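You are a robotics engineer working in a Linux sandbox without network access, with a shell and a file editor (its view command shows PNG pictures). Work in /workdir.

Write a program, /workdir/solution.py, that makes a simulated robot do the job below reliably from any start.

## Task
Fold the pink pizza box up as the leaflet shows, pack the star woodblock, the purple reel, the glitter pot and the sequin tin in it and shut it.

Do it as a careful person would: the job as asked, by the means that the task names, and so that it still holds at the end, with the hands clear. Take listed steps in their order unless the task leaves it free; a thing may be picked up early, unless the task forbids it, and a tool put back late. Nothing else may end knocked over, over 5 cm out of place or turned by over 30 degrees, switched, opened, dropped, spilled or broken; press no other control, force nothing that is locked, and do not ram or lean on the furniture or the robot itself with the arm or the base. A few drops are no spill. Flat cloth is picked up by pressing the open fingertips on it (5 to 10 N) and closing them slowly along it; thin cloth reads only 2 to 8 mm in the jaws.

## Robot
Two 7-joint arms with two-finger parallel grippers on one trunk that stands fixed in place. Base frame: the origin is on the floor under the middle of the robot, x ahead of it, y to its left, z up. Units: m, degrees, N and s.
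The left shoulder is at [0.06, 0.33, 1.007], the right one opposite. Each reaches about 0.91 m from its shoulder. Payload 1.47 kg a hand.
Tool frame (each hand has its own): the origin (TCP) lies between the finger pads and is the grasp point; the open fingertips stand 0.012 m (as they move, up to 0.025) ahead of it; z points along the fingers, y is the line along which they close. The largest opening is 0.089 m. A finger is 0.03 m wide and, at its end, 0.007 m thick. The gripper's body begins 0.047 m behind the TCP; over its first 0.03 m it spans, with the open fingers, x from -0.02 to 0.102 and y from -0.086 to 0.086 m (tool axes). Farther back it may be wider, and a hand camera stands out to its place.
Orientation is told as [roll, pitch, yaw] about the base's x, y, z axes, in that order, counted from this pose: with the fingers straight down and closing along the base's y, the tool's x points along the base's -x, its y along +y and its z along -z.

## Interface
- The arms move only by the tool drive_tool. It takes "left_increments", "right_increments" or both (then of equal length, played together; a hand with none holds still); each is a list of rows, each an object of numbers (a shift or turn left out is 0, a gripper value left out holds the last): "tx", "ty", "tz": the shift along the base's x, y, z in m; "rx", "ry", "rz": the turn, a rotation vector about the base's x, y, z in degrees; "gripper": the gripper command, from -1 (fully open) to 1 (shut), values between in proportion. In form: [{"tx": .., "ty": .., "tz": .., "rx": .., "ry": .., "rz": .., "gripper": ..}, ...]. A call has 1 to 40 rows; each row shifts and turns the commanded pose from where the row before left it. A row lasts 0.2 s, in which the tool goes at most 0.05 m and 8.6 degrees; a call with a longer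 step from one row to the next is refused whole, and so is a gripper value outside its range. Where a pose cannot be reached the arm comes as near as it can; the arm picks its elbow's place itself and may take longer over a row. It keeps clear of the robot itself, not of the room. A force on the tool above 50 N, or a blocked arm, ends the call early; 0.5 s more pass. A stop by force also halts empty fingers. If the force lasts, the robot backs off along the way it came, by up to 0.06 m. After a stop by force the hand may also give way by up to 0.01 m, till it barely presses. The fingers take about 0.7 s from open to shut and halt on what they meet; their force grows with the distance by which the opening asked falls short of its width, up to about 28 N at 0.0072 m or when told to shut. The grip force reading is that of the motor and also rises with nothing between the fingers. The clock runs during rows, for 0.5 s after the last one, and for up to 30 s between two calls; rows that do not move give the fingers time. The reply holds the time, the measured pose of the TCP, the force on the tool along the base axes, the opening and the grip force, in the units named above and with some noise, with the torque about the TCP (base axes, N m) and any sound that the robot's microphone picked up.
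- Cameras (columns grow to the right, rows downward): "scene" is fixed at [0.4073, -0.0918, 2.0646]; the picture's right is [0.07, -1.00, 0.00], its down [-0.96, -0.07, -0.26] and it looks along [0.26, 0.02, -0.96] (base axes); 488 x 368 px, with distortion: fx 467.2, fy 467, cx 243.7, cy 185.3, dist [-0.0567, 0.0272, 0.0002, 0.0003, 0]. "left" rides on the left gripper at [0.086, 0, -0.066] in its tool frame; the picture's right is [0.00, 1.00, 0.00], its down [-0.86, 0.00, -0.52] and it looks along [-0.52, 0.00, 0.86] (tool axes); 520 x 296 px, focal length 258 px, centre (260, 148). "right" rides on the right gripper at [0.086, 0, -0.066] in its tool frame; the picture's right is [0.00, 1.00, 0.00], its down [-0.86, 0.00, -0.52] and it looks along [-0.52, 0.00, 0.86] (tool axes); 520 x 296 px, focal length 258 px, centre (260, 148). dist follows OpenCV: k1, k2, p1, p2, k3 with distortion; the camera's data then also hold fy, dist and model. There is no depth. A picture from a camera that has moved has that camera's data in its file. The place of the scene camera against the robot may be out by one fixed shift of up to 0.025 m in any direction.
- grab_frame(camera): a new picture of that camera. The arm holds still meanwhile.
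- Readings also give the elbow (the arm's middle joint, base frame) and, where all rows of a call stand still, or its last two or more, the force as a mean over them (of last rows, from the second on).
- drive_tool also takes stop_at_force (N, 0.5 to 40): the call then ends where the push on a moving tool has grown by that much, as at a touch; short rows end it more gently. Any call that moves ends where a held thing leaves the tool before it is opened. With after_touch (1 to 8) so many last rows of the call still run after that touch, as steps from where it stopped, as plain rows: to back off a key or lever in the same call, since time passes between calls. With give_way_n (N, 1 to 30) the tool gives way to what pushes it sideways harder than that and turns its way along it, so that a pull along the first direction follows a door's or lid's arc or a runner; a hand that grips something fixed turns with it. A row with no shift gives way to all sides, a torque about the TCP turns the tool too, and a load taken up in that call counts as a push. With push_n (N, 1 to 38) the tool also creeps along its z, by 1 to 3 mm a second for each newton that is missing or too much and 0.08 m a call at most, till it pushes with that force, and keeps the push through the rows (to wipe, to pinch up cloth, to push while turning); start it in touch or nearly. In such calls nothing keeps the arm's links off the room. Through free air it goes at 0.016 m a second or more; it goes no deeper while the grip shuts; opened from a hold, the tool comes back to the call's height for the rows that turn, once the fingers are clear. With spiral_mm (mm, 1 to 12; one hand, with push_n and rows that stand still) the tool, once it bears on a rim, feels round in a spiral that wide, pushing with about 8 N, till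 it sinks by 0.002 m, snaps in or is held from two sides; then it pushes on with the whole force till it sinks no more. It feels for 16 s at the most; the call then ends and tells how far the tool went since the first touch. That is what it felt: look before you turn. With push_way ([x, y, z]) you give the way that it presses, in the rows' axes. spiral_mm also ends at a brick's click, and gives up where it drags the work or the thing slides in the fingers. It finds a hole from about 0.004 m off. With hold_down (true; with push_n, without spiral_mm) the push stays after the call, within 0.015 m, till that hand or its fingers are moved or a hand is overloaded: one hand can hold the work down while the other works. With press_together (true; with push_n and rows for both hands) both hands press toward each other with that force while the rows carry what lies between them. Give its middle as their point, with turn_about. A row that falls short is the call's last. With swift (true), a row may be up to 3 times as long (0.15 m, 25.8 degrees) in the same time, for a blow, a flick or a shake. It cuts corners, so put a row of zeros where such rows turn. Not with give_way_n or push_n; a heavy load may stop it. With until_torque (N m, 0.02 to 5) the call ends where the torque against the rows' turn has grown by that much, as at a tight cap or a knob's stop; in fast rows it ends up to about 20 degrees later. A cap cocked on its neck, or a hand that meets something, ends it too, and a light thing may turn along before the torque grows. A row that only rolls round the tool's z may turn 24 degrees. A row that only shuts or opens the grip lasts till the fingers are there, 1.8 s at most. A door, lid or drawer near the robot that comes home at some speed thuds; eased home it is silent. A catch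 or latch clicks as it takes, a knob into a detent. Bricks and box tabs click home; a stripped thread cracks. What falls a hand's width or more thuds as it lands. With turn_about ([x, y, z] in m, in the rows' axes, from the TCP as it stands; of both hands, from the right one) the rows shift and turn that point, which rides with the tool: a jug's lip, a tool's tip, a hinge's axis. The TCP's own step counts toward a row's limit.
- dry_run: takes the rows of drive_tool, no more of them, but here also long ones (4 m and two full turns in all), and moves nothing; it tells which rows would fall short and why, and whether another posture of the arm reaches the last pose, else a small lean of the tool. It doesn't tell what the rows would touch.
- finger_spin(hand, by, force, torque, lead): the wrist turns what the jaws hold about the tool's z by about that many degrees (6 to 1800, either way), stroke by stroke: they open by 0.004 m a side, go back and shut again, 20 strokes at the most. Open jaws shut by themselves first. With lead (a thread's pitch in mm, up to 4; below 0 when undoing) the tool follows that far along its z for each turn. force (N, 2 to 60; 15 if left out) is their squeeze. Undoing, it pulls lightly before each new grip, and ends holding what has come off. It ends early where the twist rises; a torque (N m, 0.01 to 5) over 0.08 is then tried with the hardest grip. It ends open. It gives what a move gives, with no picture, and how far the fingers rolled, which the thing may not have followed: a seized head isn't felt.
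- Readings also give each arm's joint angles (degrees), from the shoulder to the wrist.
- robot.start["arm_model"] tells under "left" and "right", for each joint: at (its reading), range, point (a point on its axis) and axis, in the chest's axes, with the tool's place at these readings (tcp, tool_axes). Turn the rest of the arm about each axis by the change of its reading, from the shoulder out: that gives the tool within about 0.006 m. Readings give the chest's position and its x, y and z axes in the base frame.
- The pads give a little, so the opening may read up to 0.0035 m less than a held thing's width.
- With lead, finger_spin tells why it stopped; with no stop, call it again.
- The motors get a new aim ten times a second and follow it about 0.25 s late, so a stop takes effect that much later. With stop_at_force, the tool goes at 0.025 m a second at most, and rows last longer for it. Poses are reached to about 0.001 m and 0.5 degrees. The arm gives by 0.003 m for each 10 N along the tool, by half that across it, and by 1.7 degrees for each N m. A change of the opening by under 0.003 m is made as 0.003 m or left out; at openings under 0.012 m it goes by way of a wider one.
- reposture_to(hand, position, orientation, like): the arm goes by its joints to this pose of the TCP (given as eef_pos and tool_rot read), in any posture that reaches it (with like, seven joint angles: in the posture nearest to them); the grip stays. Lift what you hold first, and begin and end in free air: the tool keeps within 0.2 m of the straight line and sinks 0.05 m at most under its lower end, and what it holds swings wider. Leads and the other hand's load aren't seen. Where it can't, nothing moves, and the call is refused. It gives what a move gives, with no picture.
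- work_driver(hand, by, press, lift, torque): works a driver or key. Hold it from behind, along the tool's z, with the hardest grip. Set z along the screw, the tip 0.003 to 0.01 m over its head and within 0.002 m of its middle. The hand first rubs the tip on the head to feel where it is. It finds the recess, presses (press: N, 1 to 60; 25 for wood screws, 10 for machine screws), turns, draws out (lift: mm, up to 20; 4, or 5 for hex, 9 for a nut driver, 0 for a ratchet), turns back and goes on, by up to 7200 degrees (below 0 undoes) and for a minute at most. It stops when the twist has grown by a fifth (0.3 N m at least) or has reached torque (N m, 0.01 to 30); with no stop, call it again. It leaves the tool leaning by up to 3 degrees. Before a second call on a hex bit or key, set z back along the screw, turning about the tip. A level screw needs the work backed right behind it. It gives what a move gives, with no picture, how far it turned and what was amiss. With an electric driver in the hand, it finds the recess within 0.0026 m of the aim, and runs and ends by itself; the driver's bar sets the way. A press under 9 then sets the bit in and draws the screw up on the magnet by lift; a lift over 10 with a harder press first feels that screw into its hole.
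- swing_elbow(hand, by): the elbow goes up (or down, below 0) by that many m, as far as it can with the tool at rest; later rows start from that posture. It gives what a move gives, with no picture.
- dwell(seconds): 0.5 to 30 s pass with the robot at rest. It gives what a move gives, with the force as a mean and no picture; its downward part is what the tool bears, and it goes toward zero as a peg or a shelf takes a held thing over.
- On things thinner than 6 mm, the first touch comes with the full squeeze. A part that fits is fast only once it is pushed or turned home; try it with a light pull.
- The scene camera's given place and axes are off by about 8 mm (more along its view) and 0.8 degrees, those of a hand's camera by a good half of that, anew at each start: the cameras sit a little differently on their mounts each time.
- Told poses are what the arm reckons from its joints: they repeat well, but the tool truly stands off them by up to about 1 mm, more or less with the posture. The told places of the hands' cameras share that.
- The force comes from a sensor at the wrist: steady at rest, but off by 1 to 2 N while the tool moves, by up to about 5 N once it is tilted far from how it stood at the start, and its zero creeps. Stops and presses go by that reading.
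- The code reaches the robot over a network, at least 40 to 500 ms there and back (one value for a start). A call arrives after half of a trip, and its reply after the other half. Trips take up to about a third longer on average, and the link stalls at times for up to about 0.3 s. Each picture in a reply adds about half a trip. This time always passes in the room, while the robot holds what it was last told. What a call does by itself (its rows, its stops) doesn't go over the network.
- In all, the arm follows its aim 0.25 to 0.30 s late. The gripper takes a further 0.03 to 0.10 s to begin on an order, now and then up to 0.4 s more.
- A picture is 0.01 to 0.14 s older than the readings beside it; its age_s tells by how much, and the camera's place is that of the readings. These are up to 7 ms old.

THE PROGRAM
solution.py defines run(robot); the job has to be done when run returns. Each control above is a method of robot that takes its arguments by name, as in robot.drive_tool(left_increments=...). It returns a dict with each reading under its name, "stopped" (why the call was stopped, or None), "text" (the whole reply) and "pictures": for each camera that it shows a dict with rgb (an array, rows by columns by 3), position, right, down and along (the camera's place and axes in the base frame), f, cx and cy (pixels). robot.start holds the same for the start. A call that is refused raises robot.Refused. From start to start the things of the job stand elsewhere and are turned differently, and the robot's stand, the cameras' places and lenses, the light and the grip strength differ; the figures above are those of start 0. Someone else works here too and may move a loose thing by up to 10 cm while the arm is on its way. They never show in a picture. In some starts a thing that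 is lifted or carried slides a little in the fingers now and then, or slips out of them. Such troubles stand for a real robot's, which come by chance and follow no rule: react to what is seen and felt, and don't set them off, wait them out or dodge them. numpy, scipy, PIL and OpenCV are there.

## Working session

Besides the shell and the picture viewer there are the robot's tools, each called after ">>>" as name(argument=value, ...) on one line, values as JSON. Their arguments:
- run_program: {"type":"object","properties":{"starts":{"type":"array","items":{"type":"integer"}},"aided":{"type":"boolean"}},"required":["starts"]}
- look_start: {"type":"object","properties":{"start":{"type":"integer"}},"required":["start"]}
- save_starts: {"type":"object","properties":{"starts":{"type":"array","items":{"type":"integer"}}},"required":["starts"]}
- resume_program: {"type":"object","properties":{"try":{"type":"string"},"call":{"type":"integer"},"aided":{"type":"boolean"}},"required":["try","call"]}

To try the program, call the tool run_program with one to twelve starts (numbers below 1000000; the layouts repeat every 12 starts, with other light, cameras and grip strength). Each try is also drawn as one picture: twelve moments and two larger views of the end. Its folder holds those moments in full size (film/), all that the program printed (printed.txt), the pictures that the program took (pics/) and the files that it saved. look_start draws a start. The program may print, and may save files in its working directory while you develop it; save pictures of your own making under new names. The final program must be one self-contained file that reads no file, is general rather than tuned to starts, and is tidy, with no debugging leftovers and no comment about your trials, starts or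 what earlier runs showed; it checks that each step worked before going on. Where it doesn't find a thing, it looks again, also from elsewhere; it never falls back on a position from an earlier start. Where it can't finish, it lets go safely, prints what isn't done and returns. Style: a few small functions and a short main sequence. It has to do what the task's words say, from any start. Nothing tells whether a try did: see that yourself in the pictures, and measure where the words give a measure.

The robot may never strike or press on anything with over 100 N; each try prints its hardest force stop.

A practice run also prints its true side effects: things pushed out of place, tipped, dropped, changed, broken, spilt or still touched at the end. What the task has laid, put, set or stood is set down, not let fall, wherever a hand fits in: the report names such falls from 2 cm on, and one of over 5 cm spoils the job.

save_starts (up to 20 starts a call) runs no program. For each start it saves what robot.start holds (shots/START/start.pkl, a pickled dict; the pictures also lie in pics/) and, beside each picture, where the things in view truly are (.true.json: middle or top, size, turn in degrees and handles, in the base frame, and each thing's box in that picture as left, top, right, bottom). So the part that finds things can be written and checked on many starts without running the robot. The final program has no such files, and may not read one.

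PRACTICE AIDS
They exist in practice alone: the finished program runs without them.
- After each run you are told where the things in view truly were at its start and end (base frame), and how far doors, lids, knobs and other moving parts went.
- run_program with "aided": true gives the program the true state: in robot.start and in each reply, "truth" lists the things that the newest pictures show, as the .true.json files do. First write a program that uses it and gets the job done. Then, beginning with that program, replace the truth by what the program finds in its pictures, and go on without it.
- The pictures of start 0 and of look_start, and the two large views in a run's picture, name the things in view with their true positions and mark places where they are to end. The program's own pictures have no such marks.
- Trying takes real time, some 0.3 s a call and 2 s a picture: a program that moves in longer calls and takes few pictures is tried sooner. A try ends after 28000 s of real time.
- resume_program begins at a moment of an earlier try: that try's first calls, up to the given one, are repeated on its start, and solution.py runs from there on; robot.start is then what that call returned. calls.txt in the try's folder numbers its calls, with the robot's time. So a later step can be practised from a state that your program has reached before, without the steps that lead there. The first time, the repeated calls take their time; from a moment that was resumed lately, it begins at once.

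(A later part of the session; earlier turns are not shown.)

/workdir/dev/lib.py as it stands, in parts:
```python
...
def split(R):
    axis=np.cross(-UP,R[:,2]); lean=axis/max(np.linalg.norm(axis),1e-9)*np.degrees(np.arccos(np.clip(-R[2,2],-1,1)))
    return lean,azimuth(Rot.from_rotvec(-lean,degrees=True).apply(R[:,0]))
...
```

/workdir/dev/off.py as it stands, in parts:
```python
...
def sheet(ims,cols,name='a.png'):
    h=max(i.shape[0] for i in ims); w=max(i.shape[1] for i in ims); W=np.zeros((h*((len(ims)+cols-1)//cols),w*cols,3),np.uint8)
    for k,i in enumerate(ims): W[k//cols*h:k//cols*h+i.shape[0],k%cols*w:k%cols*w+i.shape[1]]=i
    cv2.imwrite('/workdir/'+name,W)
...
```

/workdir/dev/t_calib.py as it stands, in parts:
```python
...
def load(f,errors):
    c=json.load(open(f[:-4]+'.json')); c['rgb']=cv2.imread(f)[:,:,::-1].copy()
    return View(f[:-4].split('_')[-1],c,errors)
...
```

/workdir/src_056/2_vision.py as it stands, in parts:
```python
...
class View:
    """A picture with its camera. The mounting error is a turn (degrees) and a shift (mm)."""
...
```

```bash
cd /workdir; cat src/3_hand.py src/4_place.py src/7_main.py
```

```text
# ---------------------------------------------------------------- moving

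class Job:
    """The robot, its latest readings, and what is known of the table."""

    def __init__(self, robot):
        self.robot, self.reading = robot, robot.start
        self.hands = [Hand(self, side) for side in SIDE]
        self.errors = {camera: np.zeros(6) for camera in ('scene', *SIDE)}
        self.box = Box(np.zeros(3), 0)
        self.edge = None
        self.clicks = 0

    def call(self, control, **arguments):
        try:
            reply = getattr(self.robot, control)(**arguments)
        except self.robot.Refused as refusal:
            raise Failed(f'{control} was refused: {refusal}') from None
        if 'left_eef_pos' in reply:
            self.reading = reply
        self.clicks += sum(heard.count('click') for heard in re.findall('heard.*', reply['text']))
        return reply

    def view(self, camera):
        picture = self.call('grab_frame', camera=camera)['pictures'][camera]
        return View(camera, picture, self.errors)

    def nearest_hand(self, point):
        return min(self.hands, key=lambda hand: hand.distance(point))

    @property
    def front_hand(self):
        return self.nearest_hand(-self.box.ey)

    @property
    def lid_hand(self):
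        return self.nearest_hand(self.box.ey)


class Hand:
    """One arm. A pose is the TCP's position, the tool's axes and an opening (None: as it is)."""

    def __init__(self, job, side):
        self.job, self.side = job, side
        self.asked = self.opening
        self.pressing = self.resting = False

    @property
    def opening(self):
        return self.job.reading[self.side + '_opening']

    @property
    def force(self):
        return np.array(self.job.reading[self.side + '_ft_force'])

    @property
    def position(self):
        return np.array(self.job.reading[self.side + '_eef_pos'])

    @property
    def axes(self):
        angles = self.job.reading[self.side + '_tool_rot']
        return Rotation.from_euler('xyz', angles, degrees=True).as_matrix() @ FINGERS_DOWN

    @property
    def tip(self):
        return self.position + self.axes[:, 2] * tip_ahead(self.opening)

    def distance(self, point):
        return length(level(point - shoulder(self.side)))

    def reaches(self, position, R):
        wrist = (position - shoulder(self.side)) @ R - (0, 0, WRIST_BEHIND)
        return np.hypot(wrist[2], length(wrist[:2]) - WRIST_ASIDE) < ARM_REACH

    def drive(self, rows, **options):
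        self.resting = False
        return self.job.call('drive_tool', **{self.side + '_increments': list(rows)}, **options)

    def rows(self, way, step):
        """The rows that lead through the poses, each with the pose at which it ends."""
        p, R, w = self.position, self.axes, self.asked
        rows = []
        for q, Q, v in way:
            v, turn = w if v is None else v, turn_between(R, Q)
            count = int(np.ceil(max(1, length(q - p) / step, length(turn) / 8.3)))
            for t in np.arange(1, count + 1) / count:
                row = dict(zip(('tx', 'ty', 'tz', 'rx', 'ry', 'rz'),
                               (np.append(q - p, turn) / count).tolist()))
                if v != w:
                    row['gripper'] = gripper(w + (v - w) * t)
                rows.append((row, (p + (q - p) * t, turned(turn * t) @ R, w + (v - w) * t)))
            p, R, w = q, Q, v
        return rows

    def follow(self, way, step=.045, pause=0, carrying=False, **options):
        """Go through the poses. Tells whether a stop_at_force ended it; other stops are faults."""
        for _ in range(8):
            rows, poses = zip(*self.rows(way, step))
            done = min(len(rows), 40 - pause)
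            reply = self.drive(rows[:done] + ({},) * pause * (done == len(rows)), **options)
            stopped, row = reply['stopped'] or '', re.search(r'stopped in row (\d+)', reply['text'])
            if row:
                done = int(np.clip(int(row.group(1)), 1, done))
            self.asked, way = poses[done - 1][2], poses[done:]
            if "robot's body" in reply['text'] and length(poses[done - 1][0] - self.position) > .02:
                raise Failed(f'the {self.side} arm would meet the trunk')
            if 'held thing' in stopped:
                if carrying:
                    raise Failed('it slipped out of the fingers')
            elif stopped:
                if 'stop_at_force' in options:
                    return True
                raise Failed(f'the {self.side} hand was stopped: {stopped}')
            if not way:
                return False
        raise Failed(f'the {self.side} hand does not get on')

    def shift(self, by, step=.045, **options):
        return self.follow([(self.position + by, self.axes, None)], step, **options)

    def jaws(self, opening):
        self.asked = opening
        self.drive([{'gripper': gripper(opening)}])

    def travel(self, goal, over=.13):
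        """Go up, across at that height over the table and down, the last of it by touch."""
        target, R, opening = goal
        (lean0, yaw0), (lean1, yaw1) = lean_and_yaw(self.axes), lean_and_yaw(R)
        start, end = (p + UP * max(0, TABLE + over - p[2]) for p in (self.position, target))
        out0, out1 = (azimuth(p - shoulder(self.side)) for p in (start, end))
        yaw0, yaw1 = out0 + wrap(yaw0 - out0), out1 + wrap(yaw1 - out1)
        swing = np.hypot(yaw1 - yaw0, length(lean1 - lean0))
        count = int(np.ceil(max(1, length(end - start) / .044, swing / 8)))
        way = [(start, self.axes, None)] + [
            (start + (end - start) * t,
             turned(lean0 + (lean1 - lean0) * t) @ aim(-UP, heading(yaw0 + (yaw1 - yaw0) * t)),
             opening) for t in np.arange(1, count + 1) / count]
        guarded = min(end[2] - target[2], max(.015, TABLE + .055 - target[2]))
        self.follow(way + [(target + UP * guarded, R, opening)])
        for _ in range(2):
            if length(self.position - target) > .0012:
                if self.follow([goal], .005, stop_at_force=10):
                    raise Failed(f'something is in the way of the {self.side} hand')
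        if length(self.position - target) > .004 or length(turn_between(self.axes, R)) > 2.5:
            raise Failed(f'the {self.side} hand cannot reach its place')

    def touch_down(self, depth=.025):
        if not self.shift(-UP * depth, .004, stop_at_force=3):
            raise Failed(f'the {self.side} hand felt nothing under it')

    def press(self, force, rows=({},) * 6, keep=False):
        self.pressing = True
        self.drive(rows, push_n=force, push_way=[0, 0, -1], hold_down=keep)

    def hold_down(self, force):
        """Press on what lies under the fingers and keep doing so, with no push sideways."""
        self.touch_down()
        self.press(force, keep=True)
        ease = self.rows([(self.position + level(self.force) * .0007, self.axes, None)], .003)
        self.press(force, [row for row, _ in ease], keep=True)

    def release(self):
        if self.pressing:
            self.pressing = False
            self.shift(UP * .012, .004)
            self.shift(UP * .06)

    def rest(self):
        """Go to the side, out of the scene camera's view, into a plain posture."""
        if self.resting:
            return
        self.release()
        if self.position[2] < TABLE + .2:
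            self.shift(UP * (TABLE + .22 - self.position[2]))
        home = np.array([.3, .42 * SIDE[self.side], TABLE + .24])
        try:
            self.job.call('reposture_to', hand=self.side, position=home.tolist(),
                          orientation=[0, 0, 180], like=[0, -40, 0, 145, 0, 75, 0])
        except Failed:
            self.travel((home, aim(-UP, heading(0)), None), .24)
        self.resting = True

    def look_down(self, point, height, yaw=0):
        """A picture from straight above a point, or as near as the arm gets, fingers shut."""
        R = leaning(heading(yaw), HAND_CAMERA_TILT, heading(yaw))
        goal = level(point) + UP * (TABLE + height) - R @ HAND_CAMERA
        nearer = goal - np.arange(0, .5, .005)[:, None] * unit(level(goal - shoulder(self.side)))
        self.travel((next((p for p in nearer if self.reaches(p, R)), goal), R, 0.), height - .1)
        self.drive([{}])
        return self.job.view(self.side)


def gripper(opening):
    return float(np.clip(1 - 2 * opening / OPEN, -1, 1))


# ---------------------------------------------------------------- finding and placing the box

UPRIGHT_REACH = .69  # the x to which an upright hand gets straight ahead of the robot
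BALANCE = 70  # y of the flat blank's centre of mass
WORK_POINT = {'side': (81.5, 35), 'front': (35, -150), 'lid': (80, 256)}  # put on the table's edge


def overview(job):
    for hand in job.hands:
        hand.rest()
    return job.view('scene')


def find_box(job):
    """Find the box anywhere on the table with the scene camera."""
    for _ in range(3):
        view = overview(job)
        box, share = search_box(job.box, view)
        if share > .5:
            job.box = box
            return view
    raise Failed('the box is not to be seen')


def inspect(job, hand, y=BALANCE, height=.3, folds=()):
    """Measure the box from above. folds gives the range to search for each panel just folded."""
    view = hand.look_down(job.box.at(0, y) - (.02, 0, 0), height)
    box = job.box
    for name, low, high in folds:
        box = scan_fold(box, view, name, low, high)
    box, share = fit(box, [view], reaches=(8, 4, 2, 2))
    if share < .4:
        raise Failed('the box is not where it was')
    job.box = box
    return box.angles


def calibrate(job, hands):
    """Find how the cameras sit on their mounts from several views of the flat blank."""
    views = [find_box(job)]
    for hand in hands:
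        for yaw, y, height in ((0, .14, .3), (85, .08, .22), (-85, -.08, .22), (0, -.14, .24)):
            point = job.box.at(0, BALANCE) + (-.02, y * SIDE[hand.side], 0)
            views.append(hand.look_down(point, height, yaw * SIDE[hand.side]))
        hand.rest()
    box, _ = fit(job.box, views[1:2], reaches=(30, 20, 10, 5))
    job.box, share = fit(box, views, calibrate=True, reaches=(14, 10, 6, 3, 2, 2))
    if share < .5:
        raise Failed('the pictures of the blank do not agree')
    job.edge = find_table_edge(views[0], job.box)


def way_to_work(job, stage):
    """The shift that brings the box before the robot, jutting out as that stage needs."""
    box, (x, y) = job.box, WORK_POINT[stage]
    near = min(box.at(x, y)[0], box.at(-x, y)[0])
    return np.array([job.edge - near, -box.at(0, BALANCE)[1], 0])


def bring(job, stage):
    """Slide the box to its place under a fingertip."""
    for _ in range(4):
        shift = way_to_work(job, stage)
        if abs(shift[0]) < .006 and abs(shift[1]) < .02:
            return
        for hand in job.hands:
            hand.rest()
        point = job.box.at(0, 10, 15)
        hand = job.nearest_hand(point + shift / 2)
        R = leaning(level(point - shoulder(hand.side)), 15, heading(0))
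        hand.travel(by_tip(point, R, 0.), .19)
        hand.touch_down()
        rows = hand.rows([(hand.position + shift * 1.14, hand.axes, None)], .005)
        for first in range(0, len(rows), 35):
            hand.press(10, [{}] * 5 * (first == 0) + [row for row, _ in rows[first:first + 35]])
        find_box(job)
    raise Failed('the box does not slide to its place')


def clamp(job, stage, hand, y, force=30):
    """Have the box in its place with that hand holding its floor down."""
    if hand.pressing:
        return
    bring(job, stage)
    box = job.box
    other, = set(job.hands) - {hand}
    front = hand is job.front_hand
    other.rest()
    far = box.ex * np.sign(box.ex[0])
    R = leaning(box.ey * (1 if front else -1), 35, far)
    hand.travel(by_tip(box.at(0, y, 18) + far * .012, R, 0.), .19)
    hand.hold_down(force)
    inspect(job, other, 190 if front else -10, .33)


def turn_round(job, hand, goal_yaw):
    """Take the blank by the side that stands and swing it round, so that the other is near."""
    sense = -SIDE[hand.side]
    inspect(job, hand)
    box = job.box
    R = aim(-UP, -box.ey)
    hand.travel(by_tip(box.at(84, 45, 19), R, .045))
    hand.follow([by_tip(box.at(82, 45, 16), R, .02)])
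    hand.jaws(0.)
    if not .001 < hand.opening < .007:
        raise Failed('the side wall is not between the fingers')
    start, middle = hand.position, box.at(0, BALANCE)
    angle = wrap(goal_yaw - box.yaw - 90 * sense) + 90 * sense
    near, way = job.edge + .03, []
    end = np.clip(UPRIGHT_REACH - .082, near, job.edge + .081)
    for t in np.linspace(0, 1, 38):
        x = np.interp(t, (0, .2, .8, 1), (middle[0], near, near, end))
        pivot, turn = (x, middle[1] * (1 - t), TABLE + .002), turned(UP * angle * t)
        way.append((pivot + turn @ (start - middle), turn @ R, None))
    hand.follow(way + [(way[-1][0] - UP * .002, way[-1][1], None)], carrying=True)
    hand.jaws(.045)
    find_box(job)
    if abs(wrap(job.box.yaw - goal_yaw)) > 4:
        raise Failed('the blank did not turn with the hand')


# ---------------------------------------------------------------- the job

def back_off(job):
    """Set down what is held, let go and take both hands clear of the table."""
    for hand in sorted(job.hands, key=lambda hand: hand.pressing):
        if not hand.resting and not hand.pressing:
            if hand.asked == 0 and hand.opening > .015:
                hand.shift(-UP * (hand.tip[2] - TABLE), .004, stop_at_force=3)
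            if hand.asked == 0 and hand.opening > .001:
                hand.jaws(min(hand.opening + .015, OPEN))
            if hand.tip[2] < TABLE + .01 and hand.tip[0] < (job.edge or 0) + .01:
                hand.shift(-hand.axes[:, 2] * .04, .01, stop_at_force=15)
        hand.rest()


def attempt(job, what, step, *arguments, tries=4):
    """Do a step; if it goes wrong, take the hands away, find the box anew and do it again."""
    for count in range(tries):
        try:
            if count:
                back_off(job)
                find_box(job)
            return step(job, *arguments)
        except Failed as trouble:
            print(f'{what}: {trouble}')
    raise Failed(what)


def survey(job):
    find_box(job)
    calibrate(job, [job.nearest_hand(job.box.at(0, BALANCE))])
    job.box = Box(job.box.origin, job.box.yaw, -np.sign(cos(job.box.yaw)))


def lay_out(job):
    clear_way(job, sliding=True)
    bring(job, 'side')
    calibrate(job, job.hands)


def fold_box(job):
    attempt(job, 'folding the first side', fold_side, 1)
    attempt(job, 'making room', clear_way, False, tries=6)
    attempt(job, 'turning the blank', turn_round, job.front_hand, 90 - 90 * job.box.mirror)
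    attempt(job, 'folding the second side', fold_side, -1)
    for s in (-1, 1):
        attempt(job, 'folding the front ears', fold_ear, 'front ear', s)
    attempt(job, 'raising the front wall', raise_front)
    attempt(job, 'locking the front wall', lock_front)
    for s in (-1, 1):
        attempt(job, 'folding the back ears', fold_ear, 'back ear', s)
    attempt(job, 'raising the back wall', raise_back)
    for s in (-1, 1, 0):
        attempt(job, 'folding the wings and the flap', start_crease, s)
    attempt(job, 'creasing the wings and the flap', finish_creases)


def pack_box(job):
    packed = set()
    for name in 2 * list(SLOTS):
        if name not in packed:
            packed = attempt(job, f'packing the {name}', pack, name, packed, tries=6)
    if len(packed) < len(SLOTS):
        raise Failed('packing the box')


def run(robot):
    job = Job(robot)
    try:
        attempt(job, 'finding the blank', survey)
        attempt(job, 'bringing the blank to the edge', lay_out, tries=6)
        attempt(job, 'making room', clear_way, False, tries=6)
        fold_box(job)
        pack_box(job)
        attempt(job, 'shutting the box', shut)
        print('The box is folded, packed and shut.')
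    except Failed as step:
        print(f'Not done: {step}, and what comes after it.')
    try:
        back_off(job)
    except Failed as trouble:
        print(f'The hands are not clear: {trouble}')
```

```bash
cd /workdir; cat src/5_fold.py
```

```text
# ---------------------------------------------------------------- folding

def on_panel(crease, out, inward, radius, angle):
    """A point on the back of a panel folded from out toward inward, and the way to push it on."""
    push = inward * cos(angle) - out * sin(angle)
    return crease + ((out * cos(angle) + inward * sin(angle)) * radius - push * 1.5) * MM, push


def require(angles, name, low, high):
    if not low <= angles[name] <= high:
        raise Failed(f'{name} stands at {angles[name]:.0f} degrees')


def fold_side(job, s):
    """Lift the near side from below, bend it well over, and let it spring back to upright."""
    clamp(job, 'side', job.front_hand, -45, 25)
    box, hand = job.box, job.lid_hand
    out, crease = box.ex * s, box.at(81.5 * s, 35, 1.5)
    across = max(0, 3 + SIDE[hand.side] * azimuth(-out))
    skew = turned(-UP * SIDE[hand.side] * across)  # keeps the elbow away from the trunk

    def pose(angle):
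        R = skew @ leaning(-out, np.interp(angle, (50, 125), (48, 25)), box.ey)
        return touching(*on_panel(crease, out, UP, 28, angle), R, .036, out)

    first = np.clip(box.angles['side', s], 0, 90) - 33
    start, R, opening = pose(first)
    hand.travel((start + out * .03 * (first < 0), R, opening))
    hand.follow([pose(a) for a in sweep(first, 125)], .008)
    for angle in range(134, 159, 3):
        hand.follow([pose(angle)], .008, pause=2)
        if hand.force @ on_panel(crease, out, UP, 28, 140)[1] < -13.5:
            break
    job.call('dwell', seconds=25)
    hand.follow([pose(a) for a in sweep(angle, 70, 16)], .012)
    ears = [('front ear', s), ('back ear', s)]
    job.box = box.changed(angles=dict.fromkeys(ears, -10))
    angles = inspect(job, hand, 120, .3, [(('side', s), 0, 130)] + [(ear, -45, -1) for ear in ears])
    require(angles, ('side', s), 75, 105)
    job.front_hand.rest()


def hold_for_front(job):
    clamp(job, 'front', job.lid_hand, 30)
    return job.box, job.front_hand


def hold_for_lid(job):
    clamp(job, 'lid', job.front_hand, 5)
    return job.box, job.lid_hand


def fold_ear(job, name, s):
    """Sweep an ear right round against its side, from where it springs back to square."""
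    front = name == 'front ear'
    box, hand = hold_for_front(job) if front else hold_for_lid(job)
    sign = -1 if front else 1
    out, inward = box.ey * sign, -box.ex * s
    upright = hand.reaches(box.at(130 * s, 120 * sign, 45), aim(-UP, out))
    R = leaning(-inward, 0 if upright else 13, out)

    def pose(angle):
        radius = np.interp(angle, (0, 60, 120, 170), (46, 36, 30, 28))
        return touching(*on_panel(box.at(83.5 * s, 83.5 * sign, 20), out, inward, radius, angle), R)

    def at_side(angle, z):
        return touching(box.at(s * (83 + 36.5 * cos(angle)), 55 * sign, z), inward, R)

    first = min(-40, box.angles[name, s] - 22)
    hand.travel(pose(first), .09)
    hand.follow([pose(a) for a in sweep(first, 172)], .008, pause=2)
    hand.follow([pose(a) for a in sweep(172, 100, 15)], .012)
    hand.shift(UP * .035)
    if front:  # the sweep has spread the side a little
        hand.follow([at_side(55, 55), at_side(55, 20)], .02)
        hand.follow([at_side(93, 20)], .008, pause=1)
        hand.follow([at_side(70, 20), at_side(70, 55)], .012)
    angles = inspect(job, hand, 150 * sign, .28, [((name, s), -20, 130)])
    require(angles, (name, s), 70, 125)


def on_front(box, x, wall, roll, radius):
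    """A point on the back of the inner wall, with the front wall raised and rolled so far."""
    crease = box.at(x, -86.5, 1.5)
    for width, angle in ((38.5, wall), (6, wall + min(roll * .85, 90))):
        crease = crease + (UP * sin(angle) - box.ey * cos(angle)) * width * MM
    return on_panel(crease, -box.ey, UP, radius, wall + roll)


def raise_front(job):
    """Lift the front by its jutting corner, stand it against the ears and bend it over them."""
    box, hand = hold_for_front(job)

    def pose(wall, roll):
        skew = turned(UP * SIDE[hand.side] * np.interp(wall, (20, 70), (15, 0)))
        R = leaning(skew @ box.ey, np.interp(roll, (0, 110), (48, 25)), box.ex)
        point, push = on_front(box, np.interp(wall, (20, 90), (-66, -50)), wall, roll, 26)
        return touching(point, push, R, .036, -box.ey)

    start, R, opening = pose(-13, 0)
    hand.travel((start - box.ey * .035, R, opening))
    hand.follow([pose(a, 0) for a in sweep(-13, 93, 5)], .008, pause=2)
    hand.follow([pose(93, a) for a in sweep(0, 120)], .008, pause=6)
    hand.follow([pose(93, a) for a in sweep(120, 56, 16)]
                + [pose(a, 56) for a in sweep(93, 45, 16)], .012)
    hand.shift(UP * .02 - box.ey * .03)
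    job.box = box.changed(angles={'front wall': 52, 'wall top': 42, 'inner wall': 4})
    angles = inspect(job, hand, -10, .33, [('front wall', 0, 90), ('wall top', 0, 100)])
    require(angles, 'front wall', 25, 100)


def roll_front(box, hand):
    """Roll the inner wall down with one finger behind the front wall, and pinch the two shut.

    The front wall is left leaning out a little, since pressed against the ears it jams them.
    """
    def rolling(roll):
        behind = box.at(0, -90.5, np.interp(roll, (50, 120, 180), (22, 14, 16)))
        return spanning(behind, on_front(box, 0, 88, roll, 24)[0], box.ex)

    def pinching(opening, z):
        return by_tip(box.at(0, -87.5 + opening / 2, z), aim(-UP, box.ex), opening * MM)

    start, R, opening = rolling(50)
    hand.travel((start - box.ey * .06, R, opening))
    if hand.follow([rolling(a) for a in sweep(50, 150, 5)], .008, pause=2, stop_at_force=25):
        raise Failed('the front wall jams on the ears')
    # moving down as they close, the fingers draw along an inner wall that has stayed too high
    heights = (15, 14, 12, 10, 7) if box.angles['inner wall'] > 50 else (6,) * 5
    hand.follow([pinching(24, 15), pinching(27, heights[0])], .004, pause=2)
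    for opening, z in zip((24, 21, 18, 15, 12), heights):
        hand.follow([pinching(opening, z)], .003, pause=3)
    hand.jaws(0.)
    doubled = hand.opening < .013
    if doubled:
        hand.shift(-UP * .012, .002, pause=2, stop_at_force=33)
    hand.jaws(.03)
    if not doubled:
        raise Failed('the inner wall did not come against the front wall')


def lock_front(job):
    """Double the front wall over the ears, and press on it until both tabs have clicked home."""
    box, hand = hold_for_front(job)
    if not job.clicks:
        roll_front(box, hand)
        job.box = box.changed(angles={'inner wall': 65})
    for x in (0, -45, 45):
        if job.clicks < 2 or not x:
            hand.travel(by_tip(box.at(x, -82, 52), aim(-UP, box.ex), 0.), .03 if x else .085)
        if job.clicks < 2:
            hand.touch_down()
            hand.press(15)
            hand.release()
    if not job.clicks:
        raise Failed('the tabs did not click into their slots')
    job.box = box.changed(angles=LOCKED)
    require(inspect(job, hand, -80, .28, [('front wall', 40, 100)]), 'front wall', 80, 100)
    job.box = job.box.changed(angles=LOCKED)
    job.lid_hand.rest()


def lid_axes(box, angle):
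    """The directions along the lid and out of its inner face, when raised by that angle."""
    return box.ey * cos(angle) + UP * sin(angle), UP * cos(angle) - box.ey * sin(angle)


def on_lid(box, x, radius, angle, off=0):
    along, normal = lid_axes(box, angle)
    return box.at(x, 86.5, 1.5) + (along * radius + normal * off) * MM


def raise_back(job):
    """Lift the lid by its jutting wing until the back wall stands, and let it sink back."""
    box, hand = hold_for_lid(job)

    def pose(angle):
        R = leaning(-box.ey, min(48, 90 - angle), box.ex)
        wing = on_lid(box, -105, 170, angle, -1.5)
        return touching(wing, lid_axes(box, angle)[1], R, .04, box.ey)

    start, R, opening = pose(-7)
    hand.travel((start + box.ey * .04, R, opening), .19)
    hand.follow([pose(a) for a in sweep(-7, 20, 3)], .01)
    hand.follow([pose(a) for a in sweep(20, 92, 5)], .02, pause=2)
    hand.follow([pose(a) for a in sweep(92, 32, 6)], .02, pause=1)
    hand.shift(lid_axes(box, 35)[0] * .075)
    require(inspect(job, hand, 190, .36, [('back wall', 0, 80)]), 'back wall', 15, 70)


def start_crease(job, s):
    """Pinch a wing (s is its side) or the flap (s is 0) of the raised lid and twist it inward."""
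    box, hand = hold_for_lid(job)
    name, lid = ('wing', s) if s else 'flap', box.angles['back wall'] + box.angles['lid']
    along, normal = lid_axes(box, lid)
    clear = .075 if s else .04

    def pose(angle, opening, back=0.):
        out = (box.ex * s if s else along) * cos(angle) + normal * sin(angle)
        if s:
            R, tip = aim(-along, out * s), on_lid(box, 77 * s, 170, lid) + out * .027
        else:
            R, tip = aim(-out, box.ex), on_lid(box, 0, 201.5, lid) + out * .012
        return by_tip(tip - R[:, 2] * back, R, opening)

    hand.travel(pose(0, .055, clear), .22)
    hand.follow([pose(0, .055)], .012)
    hand.follow([pose(0, .01), pose(0, 0.)], .004)
    hand.jaws(0.)
    if not .001 < hand.opening < .007:
        raise Failed(f'{name} is not between the fingers')
    hand.follow([pose(a, 0.) for a in sweep(0, 100)], .012, pause=1)
    hand.follow([pose(a, 0.) for a in sweep(100, 55)], .02)
    hand.jaws(.03)
    hand.follow([pose(55, .03, clear)], .02)
    require(inspect(job, hand, 190, .36, [(name, 0, 110)]), name, 25, 110)


def lid_pose(box, angle):
    R = leaning(box.ey, 25, box.ex)
    return touching(on_lid(box, 0, 75, angle, 1.5), -lid_axes(box, angle)[1], R)


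def hold_lid_flat(job):
    """Press the lid onto the table, which tips the tray up."""
    hand, box = job.front_hand, job.box
    if not hand.pressing:
        hand.travel(lid_pose(box, 55), .17)
        hand.follow([lid_pose(box, a) for a in sweep(55, 6)], .008)
        hand.hold_down(22)


def let_lid_up(job):
    hand = job.front_hand
    hand.pressing = False
    hand.follow([lid_pose(job.box, a) for a in sweep(3, 45)], .005)
    find_box(job)


def finish_crease(job, s, fold):
    """With the lid held flat, push a wing or the flap over to that angle."""
    hold_lid_flat(job)
    box, hand = job.box, job.lid_hand
    out = box.ex * s if s else box.ey
    crease = box.at(77 * s, 240 if s else 288, 1.5)
    R = leaning(box.ex * s * .3 - box.ey, 25, box.ex)
    face = box.ey * abs(R[:, 1] @ box.ey) * .007 - UP * .003
    corner = R[:, 0] * s * .015 - face if s else face

    def pose(angle):
        point, _ = on_panel(crease, out, UP, np.interp(angle, (90, 130), (15, 21)), angle)
        return by_tip(point + corner, R, 0.)

    hand.travel((pose(90)[0] + out * .028, R, 0.), .08)
    hand.follow([pose(a) for a in sweep(90, fold)], .008, pause=1)
    if s:
        hand.press(8, [{}] * 12)
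        hand.pressing = False
    hand.follow([pose(a) for a in sweep(fold, 85, 16)], .012)
    hand.shift(UP * .04)


def finish_creases(job):
    """The wings are to stand square. The flap stays springy, since that keeps the lid shut."""
    aims = {('wing', -1): (-1, 166, 84), ('wing', 1): (1, 166, 84), 'flap': (0, 122, 51)}
    due = list(aims)
    for _ in range(3):
        job.lid_hand.rest()
        job.front_hand.release()
        inspect(job, job.front_hand, -20, .33)
        for name in due:
            finish_crease(job, *aims[name][:2])
        job.lid_hand.rest()
        job.box = job.box.changed(angles={name: aims[name][2] + 8 for name in due})
        let_lid_up(job)
        angles = inspect(job, job.lid_hand, 190, .36,
                         [('back wall', 10, 60)] + [(name, 30, 130) for name in aims])
        due = [name for name in aims if angles[name] < aims[name][2]]
        if not due:
            return
    for name in due:
        require(angles, name, aims[name][2] - 8, 125)
```

```bash
cd /workdir; cat src/6_pack.py; cat dev/pics.py dev/t11.py dev/build.py
```

```text
# ---------------------------------------------------------------- packing and shutting

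SLOTS = {'star woodblock': (32, -40), 'purple reel': (32, 28),
         'glitter pot': (-30, -34), 'sequin tin': (-30, 32)}
CARRY_HEIGHT = .049
EASY_REACH = .78
RIGHTING = 50  # turned by this much, a thing that lies on its side settles on its face


def things_on_table(job, view):
    return find_things(view, (job.edge, -.8), (job.edge + .55, .8), .002)


def close_up(hand, thing):
    """See a thing from straight above, following it if it has been moved."""
    for height in (.24, .24, .2, .3, .24):
        outward = level(thing.middle - shoulder(hand.side))
        point = thing.middle - unit(outward) * .02
        view = hand.look_down(point, height, azimuth(outward))
        seen = find_things(view, point - .16, point + .16, .001).get(thing.name)
        if seen and length(seen.middle - thing.middle) < .02:
            return view, seen
        thing = seen or thing
    raise Failed(f'the {thing.name} is not where it was')


def grasp_pose(base, yaw, tilt, width):
    """The pose that holds a thing standing at base, the fingers leaning out along yaw."""
    tip = base + heading(yaw) * .006 * sin(tilt) + UP * (.004 + .015 * abs(sin(tilt)))
    return by_tip(tip, leaning(heading(yaw), tilt, heading(yaw)), width)


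def least_tilt(hand, base, yaw):
    """How far the fingers have to lean for the wrist to be in reach."""
    return next((tilt for tilt in range(5, 56, 5)
                 if hand.reaches(*grasp_pose(base, yaw, tilt, .07)[:2])), None)


def choose_grasp(hand, thing, least):
    """The yaw, tilt and width to grasp with: square to the thing's sides where reach allows."""
    outward = azimuth(thing.middle - shoulder(hand.side))
    off = (outward - thing.yaw) / 90
    quarters = 2 * int(off // 2) + 1 if thing.fallen else round(off)
    cornered = thing.fallen or thing.name in ('star woodblock', 'sequin tin')
    for yaw in sweep(thing.yaw + 90 * quarters if cornered else outward, outward, 5):
        tilt = least_tilt(hand, thing.middle, yaw)
        if tilt:
            break
    return yaw, max(tilt or 55, least), THINGS[thing.name][0][1 - quarters % 2] * MM


def in_tray(job, point):
    return (abs(job.box.local(point)[:2]) < 80).all()


def pick(job, hand, view, thing, least):
    """Grasp a thing that this view shows; gives its place and the grasp's yaw and tilt."""
    base = thing.middle + UP * .003 * in_tray(job, thing.middle)
    yaw, tilt, width = choose_grasp(hand, thing, least)
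    position, R, opening = grasp_pose(base, yaw, tilt, width + .028)
    hand.travel((position + UP * (.07 if thing.fallen else .05), R, opening), .1)
    if likeness(thing, view, job.view(hand.side)) < (.3 if thing.fallen else .5):
        raise Failed(f'the {thing.name} has been moved')
    hand.travel((position, R, opening), 0)
    hand.jaws(0.)
    if not .017 < hand.opening < width + .016:
        raise Failed(f'the {thing.name} is not between the fingers')
    return base, yaw, tilt


def carry(hand, grasps, height):
    """Take what is held through places, each with a yaw and a tilt, low down, and set it down."""
    width = hand.opening

    def pose(place, yaw, tilt, lift):
        return grasp_pose(place + UP * lift, yaw, tilt, width)[:2] + (None,)

    hand.follow([pose(*grasps[0], .008)], .005, carrying=True)
    hand.follow([pose(*grasp, TABLE + height - grasp[0][2]) for grasp in grasps]
                + [pose(*grasps[-1], .022)], .02, carrying=True)
    if hand.opening < .012:
        raise Failed('it slipped out of the fingers')
    if not hand.follow([pose(*grasps[-1], -.011)], .003, carrying=True, stop_at_force=3):
        hand.follow([pose(*grasps[-1], .04), pose(*grasps[0], .04)], .02)
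        raise Failed('there is nothing to set it on')
    hand.jaws(hand.opening + .008)
    hand.shift(UP * .012, .006)


def in_the_way(job, points, shift):
    """Whether the blank sweeps over these points on its slide, and whether later work does."""
    outline = np.concatenate([job.box.at(*RIMS[name][0][::3].T[:, :, None]) for name in PANELS])
    swept = np.concatenate([outline + shift * t for t in np.linspace(0, 1, 12)])
    hull = cv2.convexHull(np.float32(swept[:, :2] / MM))
    gap = np.array([-cv2.pointPolygonTest(hull, (x / MM, y / MM), True) for x, y, _ in points])
    circle = length(points[:, :2] - (job.edge + .04, 0)) < .3
    return gap < 35, circle | (points[:, 0] < job.edge + .085)


def bare_spots(job, view):
    """The places in a picture where the table is bare for 5 cm around."""
    rgb, points = view.plan((job.edge, -.7), (job.edge + .45, .7), .003, 0)
    classes = colour_classes(rgb, .003)
    bare = cv2.erode(np.uint8(classes['table'] & classes['even']), disc(17), borderValue=0)
    return points[::3, ::3][bare[::3, ::3] > 0]


def free_spot(job, scene, hand, start, shift, reach):
    """The nearest bare place within that reach that is out of the way, for good if there is one."""
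    def costs(spots):
        now, later = in_the_way(job, spots, shift)
        _, soon = in_the_way(job, spots * (1, .95, 1) - (.012, 0, 0), shift)
        return length(spots - start) + (later | soon) + 10 * (now | (hand.distance(spots) > reach))

    spots = bare_spots(job, scene)
    if not (costs(spots) < 1).any():
        aside = np.array([job.edge + .14, .42 * SIDE[hand.side], 0])
        spots = np.concatenate([spots, bare_spots(job, hand.look_down(aside, .4))])
    if not (costs(spots) < 10).any():
        raise Failed('there is no free place on the table')
    return spots[np.argmin(costs(spots))]


def set_aside(job, scene, thing, shift=0.):
    """Move a thing to a free place, and lay it flat there if it has fallen on its side."""
    hand = job.nearest_hand(thing.middle)
    view, thing = close_up(hand, thing)
    spot = free_spot(job, scene, hand, thing.middle, shift, .66 if thing.fallen else .74)
    base, yaw, tilt = pick(job, hand, view, thing, 40 if thing.fallen else 20)
    end = spot, azimuth(spot - shoulder(hand.side)), tilt - RIGHTING * thing.fallen
    carry(hand, [(base, yaw, tilt), end], CARRY_HEIGHT if in_tray(job, base) else .035)


def clear_way(job, sliding):
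    """Set aside the things that lie in the way of the slide, or else of the folding."""
    for _ in range(2 * len(THINGS)):
        scene = find_box(job)
        shift = way_to_work(job, 'side')
        for thing in things_on_table(job, scene).values():
            now, later = in_the_way(job, thing.middle[None], shift)
            far = job.nearest_hand(thing.middle).distance(thing.middle) > EASY_REACH
            if now[0] if sliding else later[0] or far:
                set_aside(job, scene, thing, shift)
                break
        else:
            return
    raise Failed('things still lie in the way')


def packed_things(job, expected):
    """The things that lie flat well inside the box; looks from elsewhere while one is missed."""
    job.lid_hand.rest()
    packed = set()
    for x, y, height in ((-45, 0, .27), (-30, -70, .24), (-30, 0, .36)):
        if not expected <= packed:
            view = job.front_hand.look_down(job.box.at(x, y), height)
            seen = find_things(view, job.box.origin - .2, job.box.origin + .2, .001)
            packed |= {name for name, middle, _, fallen in seen.values() if not fallen
                       and (abs(job.box.local(middle)[:2]) + THINGS[name][0][0] / 2 < 68).all()}
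    return packed


def seek(job, scene, name):
    """Find a thing in the scene camera's view, or else from above with either hand."""
    seen = things_on_table(job, scene)
    for hand in job.hands:
        for x, y in ((.1, .05), (.25, .15), (.1, .35), (.25, .45)):
            if name not in seen:
                point = np.array([job.edge + x, y * SIDE[hand.side], 0])
                seen = things_on_table(job, hand.look_down(point, .36))
        hand.rest()
    if name not in seen:
        raise Failed(f'the {name} is not to be seen')
    return seen[name]


def pack(job, name, packed):
    """Put a thing in its place in the box, going round the open lid rather than over it."""
    scene = find_box(job)
    thing = seek(job, scene, name)
    inspect(job, job.front_hand, 0, .33)
    job.front_hand.rest()
    box, hand = job.box, job.nearest_hand(thing.middle)
    view, thing = close_up(hand, thing)
    if thing.fallen:
        set_aside(job, scene, thing)
        raise Failed(f'the {name} had to be laid flat first')
    slot, square = box.at(*SLOTS[name], 3), azimuth(box.ex)
    side = box.local(thing.middle)[1]
    way = [box.at(185, y) for y in (330, 40) if side > max(y, 60)] + [slot]
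    least = max(least_tilt(hand, place, square) or 55 for place in way)
    base, yaw, tilt = pick(job, hand, view, thing, least)
    carry(hand, [(base, yaw, tilt)] + [(place, square, tilt) for place in way], CARRY_HEIGHT)
    hand.rest()
    packed = packed_things(job, packed | {name})
    if name not in packed:
        raise Failed(f'the {name} is not in the box')
    return packed


def on_cover(box, angle, radius):
    """A point on the outside of the lid, which turns with the back wall until that stands."""
    if angle <= 90:
        return on_lid(box, 0, 38.5 + radius, angle, -1.5), lid_axes(box, angle)[1]
    return on_panel(box.at(0, 86.5, 40), box.ey, UP, radius, angle)


def shut(job):
    """Bring the lid over with one hand while the other steadies the box and tucks the flap in."""
    inspect(job, job.front_hand, 0, .33)
    box, front, back = job.box, job.front_hand, job.lid_hand
    lid = box.angles['back wall'] + box.angles['lid']

    def lifting(angle):
        return touching(*on_cover(box, angle, 146), leaning(-box.ey, 48, box.ex))

    def lowering(angle):
        behind = box.at(0, np.interp(angle, (135, 163), (94, 88.5)), 33)
        return spanning(behind, on_cover(box, angle, 67)[0], box.ex)

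    def tucking(y, z, tilt):
        R = leaning(box.ey, tilt, -box.ey)
        return by_tip(box.at(0, y, z) + R[:, 0] * .015, R, 0.)

    front.travel(by_tip(box.at(0, -78, 56), leaning(box.ey, 25, box.ex), 0.))
    front.hold_down(12)
    start, R, _ = lifting(max(lid - 14, 8))
    back.travel((start + box.ey * .05, R, 0.), .19)
    back.follow([lifting(a) for a in sweep(max(lid - 14, 8), 135, 4)], .012, pause=1)
    back.follow([lowering(135)], .008, pause=1)
    front.pressing = False
    front.shift(UP * .022, .004)
    front.shift(UP * .01 - box.ey * .08)
    front.travel(tucking(-125, 30, 15), .09)
    front.follow([tucking(-88.5, 30, 15)], .005)
    back.follow([lowering(a) for a in sweep(135, 163, 4)], .006, pause=1)
    front.follow([tucking(-92, 34, 15), tucking(-92, 46, 10), tucking(-76.5, 45, 5)], .003, pause=1)
    back.follow([lowering(a) for a in sweep(163, 175, 2)], .002, pause=1)
    front.follow([tucking(-95, 45, 5), tucking(-95, 75, 0), tucking(-61, 75, 0)], .008)
    front.touch_down(.045)
    front.press(8, [{}] * 10)
    back.shift(UP * .03, .004)
    back.rest()
    job.call('dwell', seconds=10)
    front.release()
    job.box = box.changed(angles={'back wall': 88, 'lid': 92, 'flap': 85})
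    angles = inspect(job, front, -40, .28, [('lid', 30, 100)])
    if angles['back wall'] + angles['lid'] < 174:
        raise Failed('the lid does not stay down')
import sys,glob,json; A=sys.argv[1:]; sys.argv=sys.argv[:1]
exec(open('/workdir/dev/off.py').read())
def raw(run):
    run=glob.glob('/workdir/runs/'+run)[0]; out={}
    for f in sorted(glob.glob(run+'/pics/*.png'),key=lambda f:int(f.split('/')[-1].split('_')[0])):
        c=json.load(open(f[:-4]+'.json')); c['rgb']=cv2.imread(f)[:,:,::-1].copy(); n,cam=f.split('/')[-1][:-4].split('_')
        out[int(n)]=View(cam,c,{k:np.zeros(6) for k in ('scene','left','right')})
    return out
def label(v,k,sc=1):
    im=draw(None,v,sc); cv2.putText(im,f'{k} {v.camera}',(4,16),0,.55,(0,0,255),2); return im
if A:
    V=raw(A[0])
    if len(A)==1: print(' '.join(f'{k}{V[k].camera[0]}' for k in V))
    else: sheet([label(V[int(k)],k,float(A[2]) if len(A)>2 else 1) for k in A[1].split(',')],int(A[3]) if len(A)>3 else 3)
import sys,pickle; sys.argv=sys.argv[:1]
exec(open('/workdir/dev/pics.py').read())
ims=[];E=[]
for n in range(100,160):
    s=pickle.load(open(f'/workdir/shots/{n}/start.pkl','rb')); v=View('scene',s['pictures']['scene'],{'scene':np.zeros(6)})
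    el=np.degrees(np.arcsin(-v.given[2,2])); E.append((el,n,v))
E.sort(key=lambda e:e[0])
print(' '.join(f'{n}:{el:.0f}' for el,n,v in E))
for el,n,v in E[:20]:
    im=cv2.resize(v.rgb[:,:,::-1].astype(np.uint8),(300,226),interpolation=cv2.INTER_AREA); cv2.putText(im,f'{n} {np.round(v.eye,1).tolist()}',(2,14),0,.5,(0,0,255),1); ims.append(im)
sheet(ims,5)
"""build.py [final] | [first=N last=N tries=N from=runs/x]"""
import sys,glob,re,py_compile
src=''.join(open(f).read() for f in sorted(glob.glob('/workdir/src/*.py')))
A=dict(a.split('=') for a in sys.argv[1:] if '=' in a)
if 'final' not in sys.argv:
    first=int(A.get('first',1)); res=None; call=0
    if 'from' in A:
        res=open(f"/workdir/{A['from']}/step_{first:02d}.pkl",'rb').read()
        call=int(re.search(rf"\[(\d+)\] STEP {first} ",open(f"/workdir/{A['from']}/probe.txt").read()).group(1)); print('resume at call',call)
    src+=f"\nFIRST={first}; LAST={A.get('last',99)}; TRIES={A.get('tries',0)}; RESUME={res!r}; CALL={call}\n"+open('/workdir/dev/probe.py').read()
    if 'extra' in A: src+=open('/workdir/dev/'+A['extra']).read()
open('/workdir/solution.py','w').write(src); py_compile.compile('/workdir/solution.py',doraise=True); exec(src.replace("open('probe.txt','a')","None"),{}); print(src.count('\n'),'lines')
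```

```bash
cd /workdir; python3 dev/build.py final; cat dev/off.py | head -40; cat > dev/t13.py <<'E'
import sys,pickle; N=[int(a) for a in sys.argv[1].split(',')]; sys.argv=sys.argv[:1]
exec(open('/workdir/dev/pics.py').read())
ims=[]
for n in N:
    s=pickle.load(open(f'/workdir/shots/{n}/start.pkl','rb')); v=View('scene',s['pictures']['scene'],{'scene':np.zeros(6)})
    im=v.rgb[:,:,::-1].astype(np.uint8).copy(); im=cv2.resize(im,(520,392)); cv2.putText(im,f'{n}',(2,14),0,.5,(0,0,255),1); ims.append(im)
sheet(ims,3)
E
python3 dev/t13.py 101,105,113,116,118,120
```

```text
1431 lines
import sys,glob,json,time,pickle,numpy as np,cv2
exec(''.join(open(f).read() for f in sorted(glob.glob('/workdir/src/*.py'))))
np.set_printoptions(precision=1,suppress=True,linewidth=200)
def shots(run):
    run=glob.glob('/workdir/runs/'+run)[0]
    S=sorted(glob.glob(run+'/state_*.pkl'),key=lambda f:int(f.split('_')[-2])); P=sorted([f for f in glob.glob(run+'/pics/*.png') if '/000_' not in f],key=lambda f:int(f.split('/')[-1].split('_')[0]))
    P=P[-len(S):]; out={}
    for s,f in zip(S,P):
        T,b,errors,edge=pickle.load(open(s,'rb')); c=json.load(open(f[:-4]+'.json')); c['rgb']=cv2.imread(f)[:,:,::-1].copy()
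        v=View(f[:-4].split('_')[-1],c,errors); assert v.camera in s
        v.T,v.box,v.edge=T,Box(b['origin'],b['yaw'],b['mirror'],b['angles']),edge; out[int(s.split('_')[-2])]=v
    return out
def draw(box,v,sc=2,reach=2):
    im=cv2.resize(v.rgb[:,:,::-1].astype(np.uint8),None,fx=sc,fy=sc,interpolation=cv2.INTER_CUBIC)
    if box is None: return im
    px,n,e=expected_edges(box,v); f=find_edges(box,v,reach)[0]
    for p,k in zip(px[e],f[e]): cv2.circle(im,tuple(np.round(((p+.5)*sc-.5)*8).astype(int).tolist()),8,(0,160,0) if k else (255,0,0),-1,cv2.LINE_AA,3)
    return im
def sheet(ims,cols,name='a.png'):
    h=max(i.shape[0] for i in ims); w=max(i.shape[1] for i in ims); W=np.zeros((h*((len(ims)+cols-1)//cols),w*cols,3),np.uint8)
    for k,i in enumerate(ims): W[k//cols*h:k//cols*h+i.shape[0],k%cols*w:k%cols*w+i.shape[1]]=i
    cv2.imwrite('/workdir/'+name,W)
if __name__=='__main__' and len(sys.argv)>2:
    V=shots(sys.argv[1]); ks=[max(k for k in V if k<=int(a)) for a in sys.argv[2].split(',')]; print(ks); sc=float(sys.argv[3]) if len(sys.argv)>3 else 1
    sheet([draw(V[k].box if len(sys.argv)>4 else None,V[k],sc) for k in ks],min(len(ks),3 if sc<=1.2 else 2))
```

View /workdir/a.png

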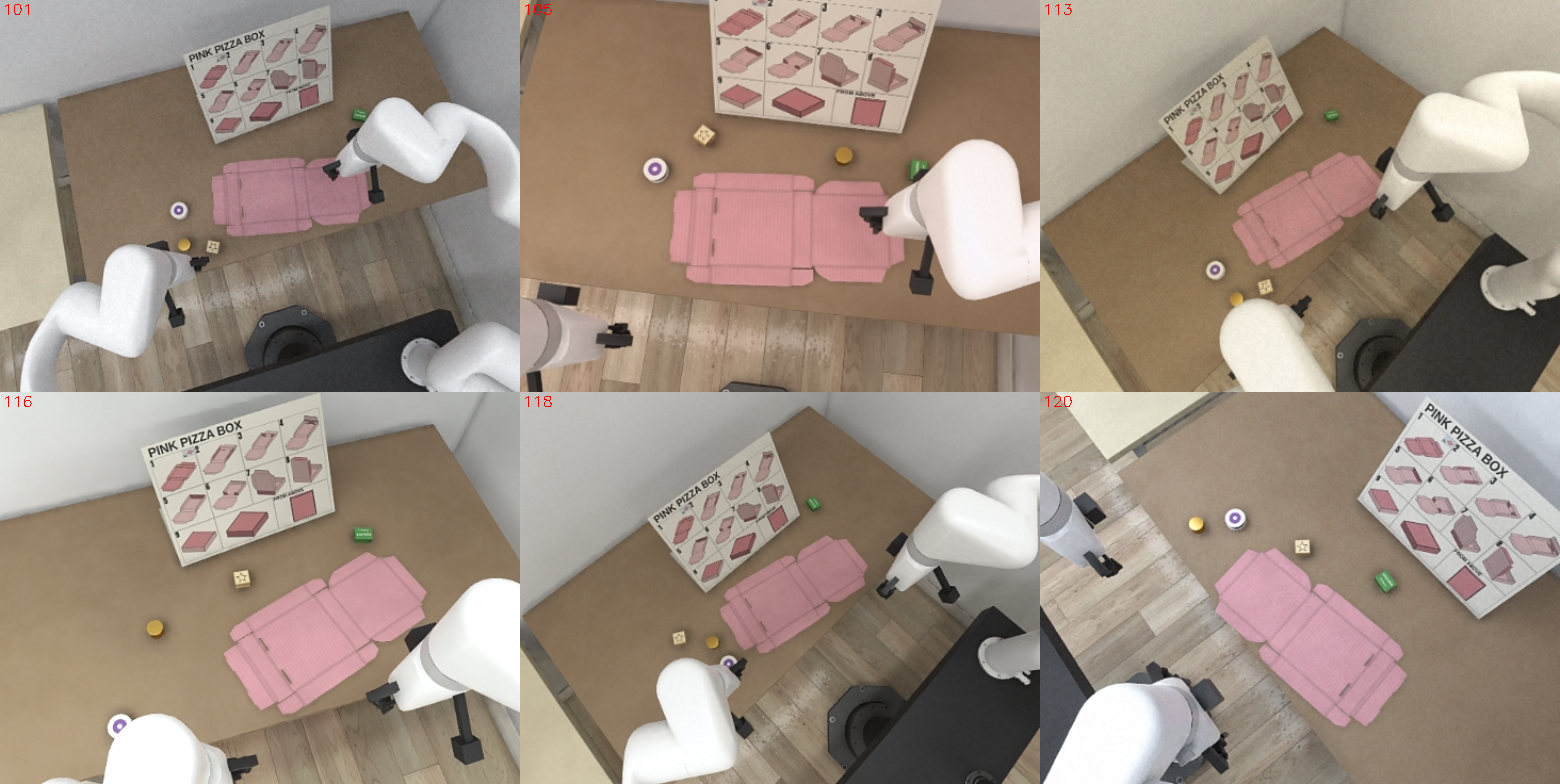

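```bash
cd /workdir; cat dev/t10.py; ls runs | tail -40; python3 dev/pics.py '056_start24'
```

```text
import sys,pickle; sys.argv=sys.argv[:1]
exec(open('/workdir/dev/pics.py').read())
def test(tag,v):
    box,q=search_box(Box(np.zeros(3),0),v)
    back=fit(box.changed(box.at(0,140)-box.origin,180),[v])[1]
    print(tag,'eye',np.round(v.eye,2).tolist(),f'q {q:.2f} turned {back:.2f}',flush=True)
for run in sorted(glob.glob('/workdir/runs/04[45]*')+glob.glob('/workdir/runs/05[67]*')):
    f=sorted([f for f in glob.glob(run+'/pics/*scene.png') if '/000' not in f])[0]
    c=json.load(open(f[:-4]+'.json')); c['rgb']=cv2.imread(f)[:,:,::-1].copy()
    test(run[-11:],View('scene',c,{'scene':np.zeros(6)}))
036_start1
037_start1
038_start1
039_start1
040_start1
041_start0
041_start2
041_start4
041_start7
042_start2
043_start2
044_start12
044_start14
044_start15
044_start17
044_start18
044_start20
045_start12
045_start13
045_start16
045_start21
045_start22
045_start23
046_start22
047_start22
048_start22
049_start22
050_start22
051_start22
052_start22
053_start22
054_start22
055_start22
056_start24
056_start26
056_start27
056_start28
056_start31
056_start34
057_start26
0r 4s 5s 8r 13r 18r 23r 27s 30l 34l 47s 52l 55l 68s 81s 93s 94s 97l 101l 105l 108l 114r 118r 122r 127r 130s 133r 138r 149s 154l 159l 171s 182l 200l 208s 212r 222s 230r 247r 263s 273s 282l 295l 309l 320l 339s 347l 367s 375l 394l 410s 419s 428r 437r 447r 457r 470r 483r 496r 503l 534s 538r 540s 544l 549l 552l 555s 556s 560l 564l 567l 581l 584s 588l 592l 595l 608l 611s 614l 618l 622l 634l 637s 641l 645r 648r 661l 664l 697l
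```

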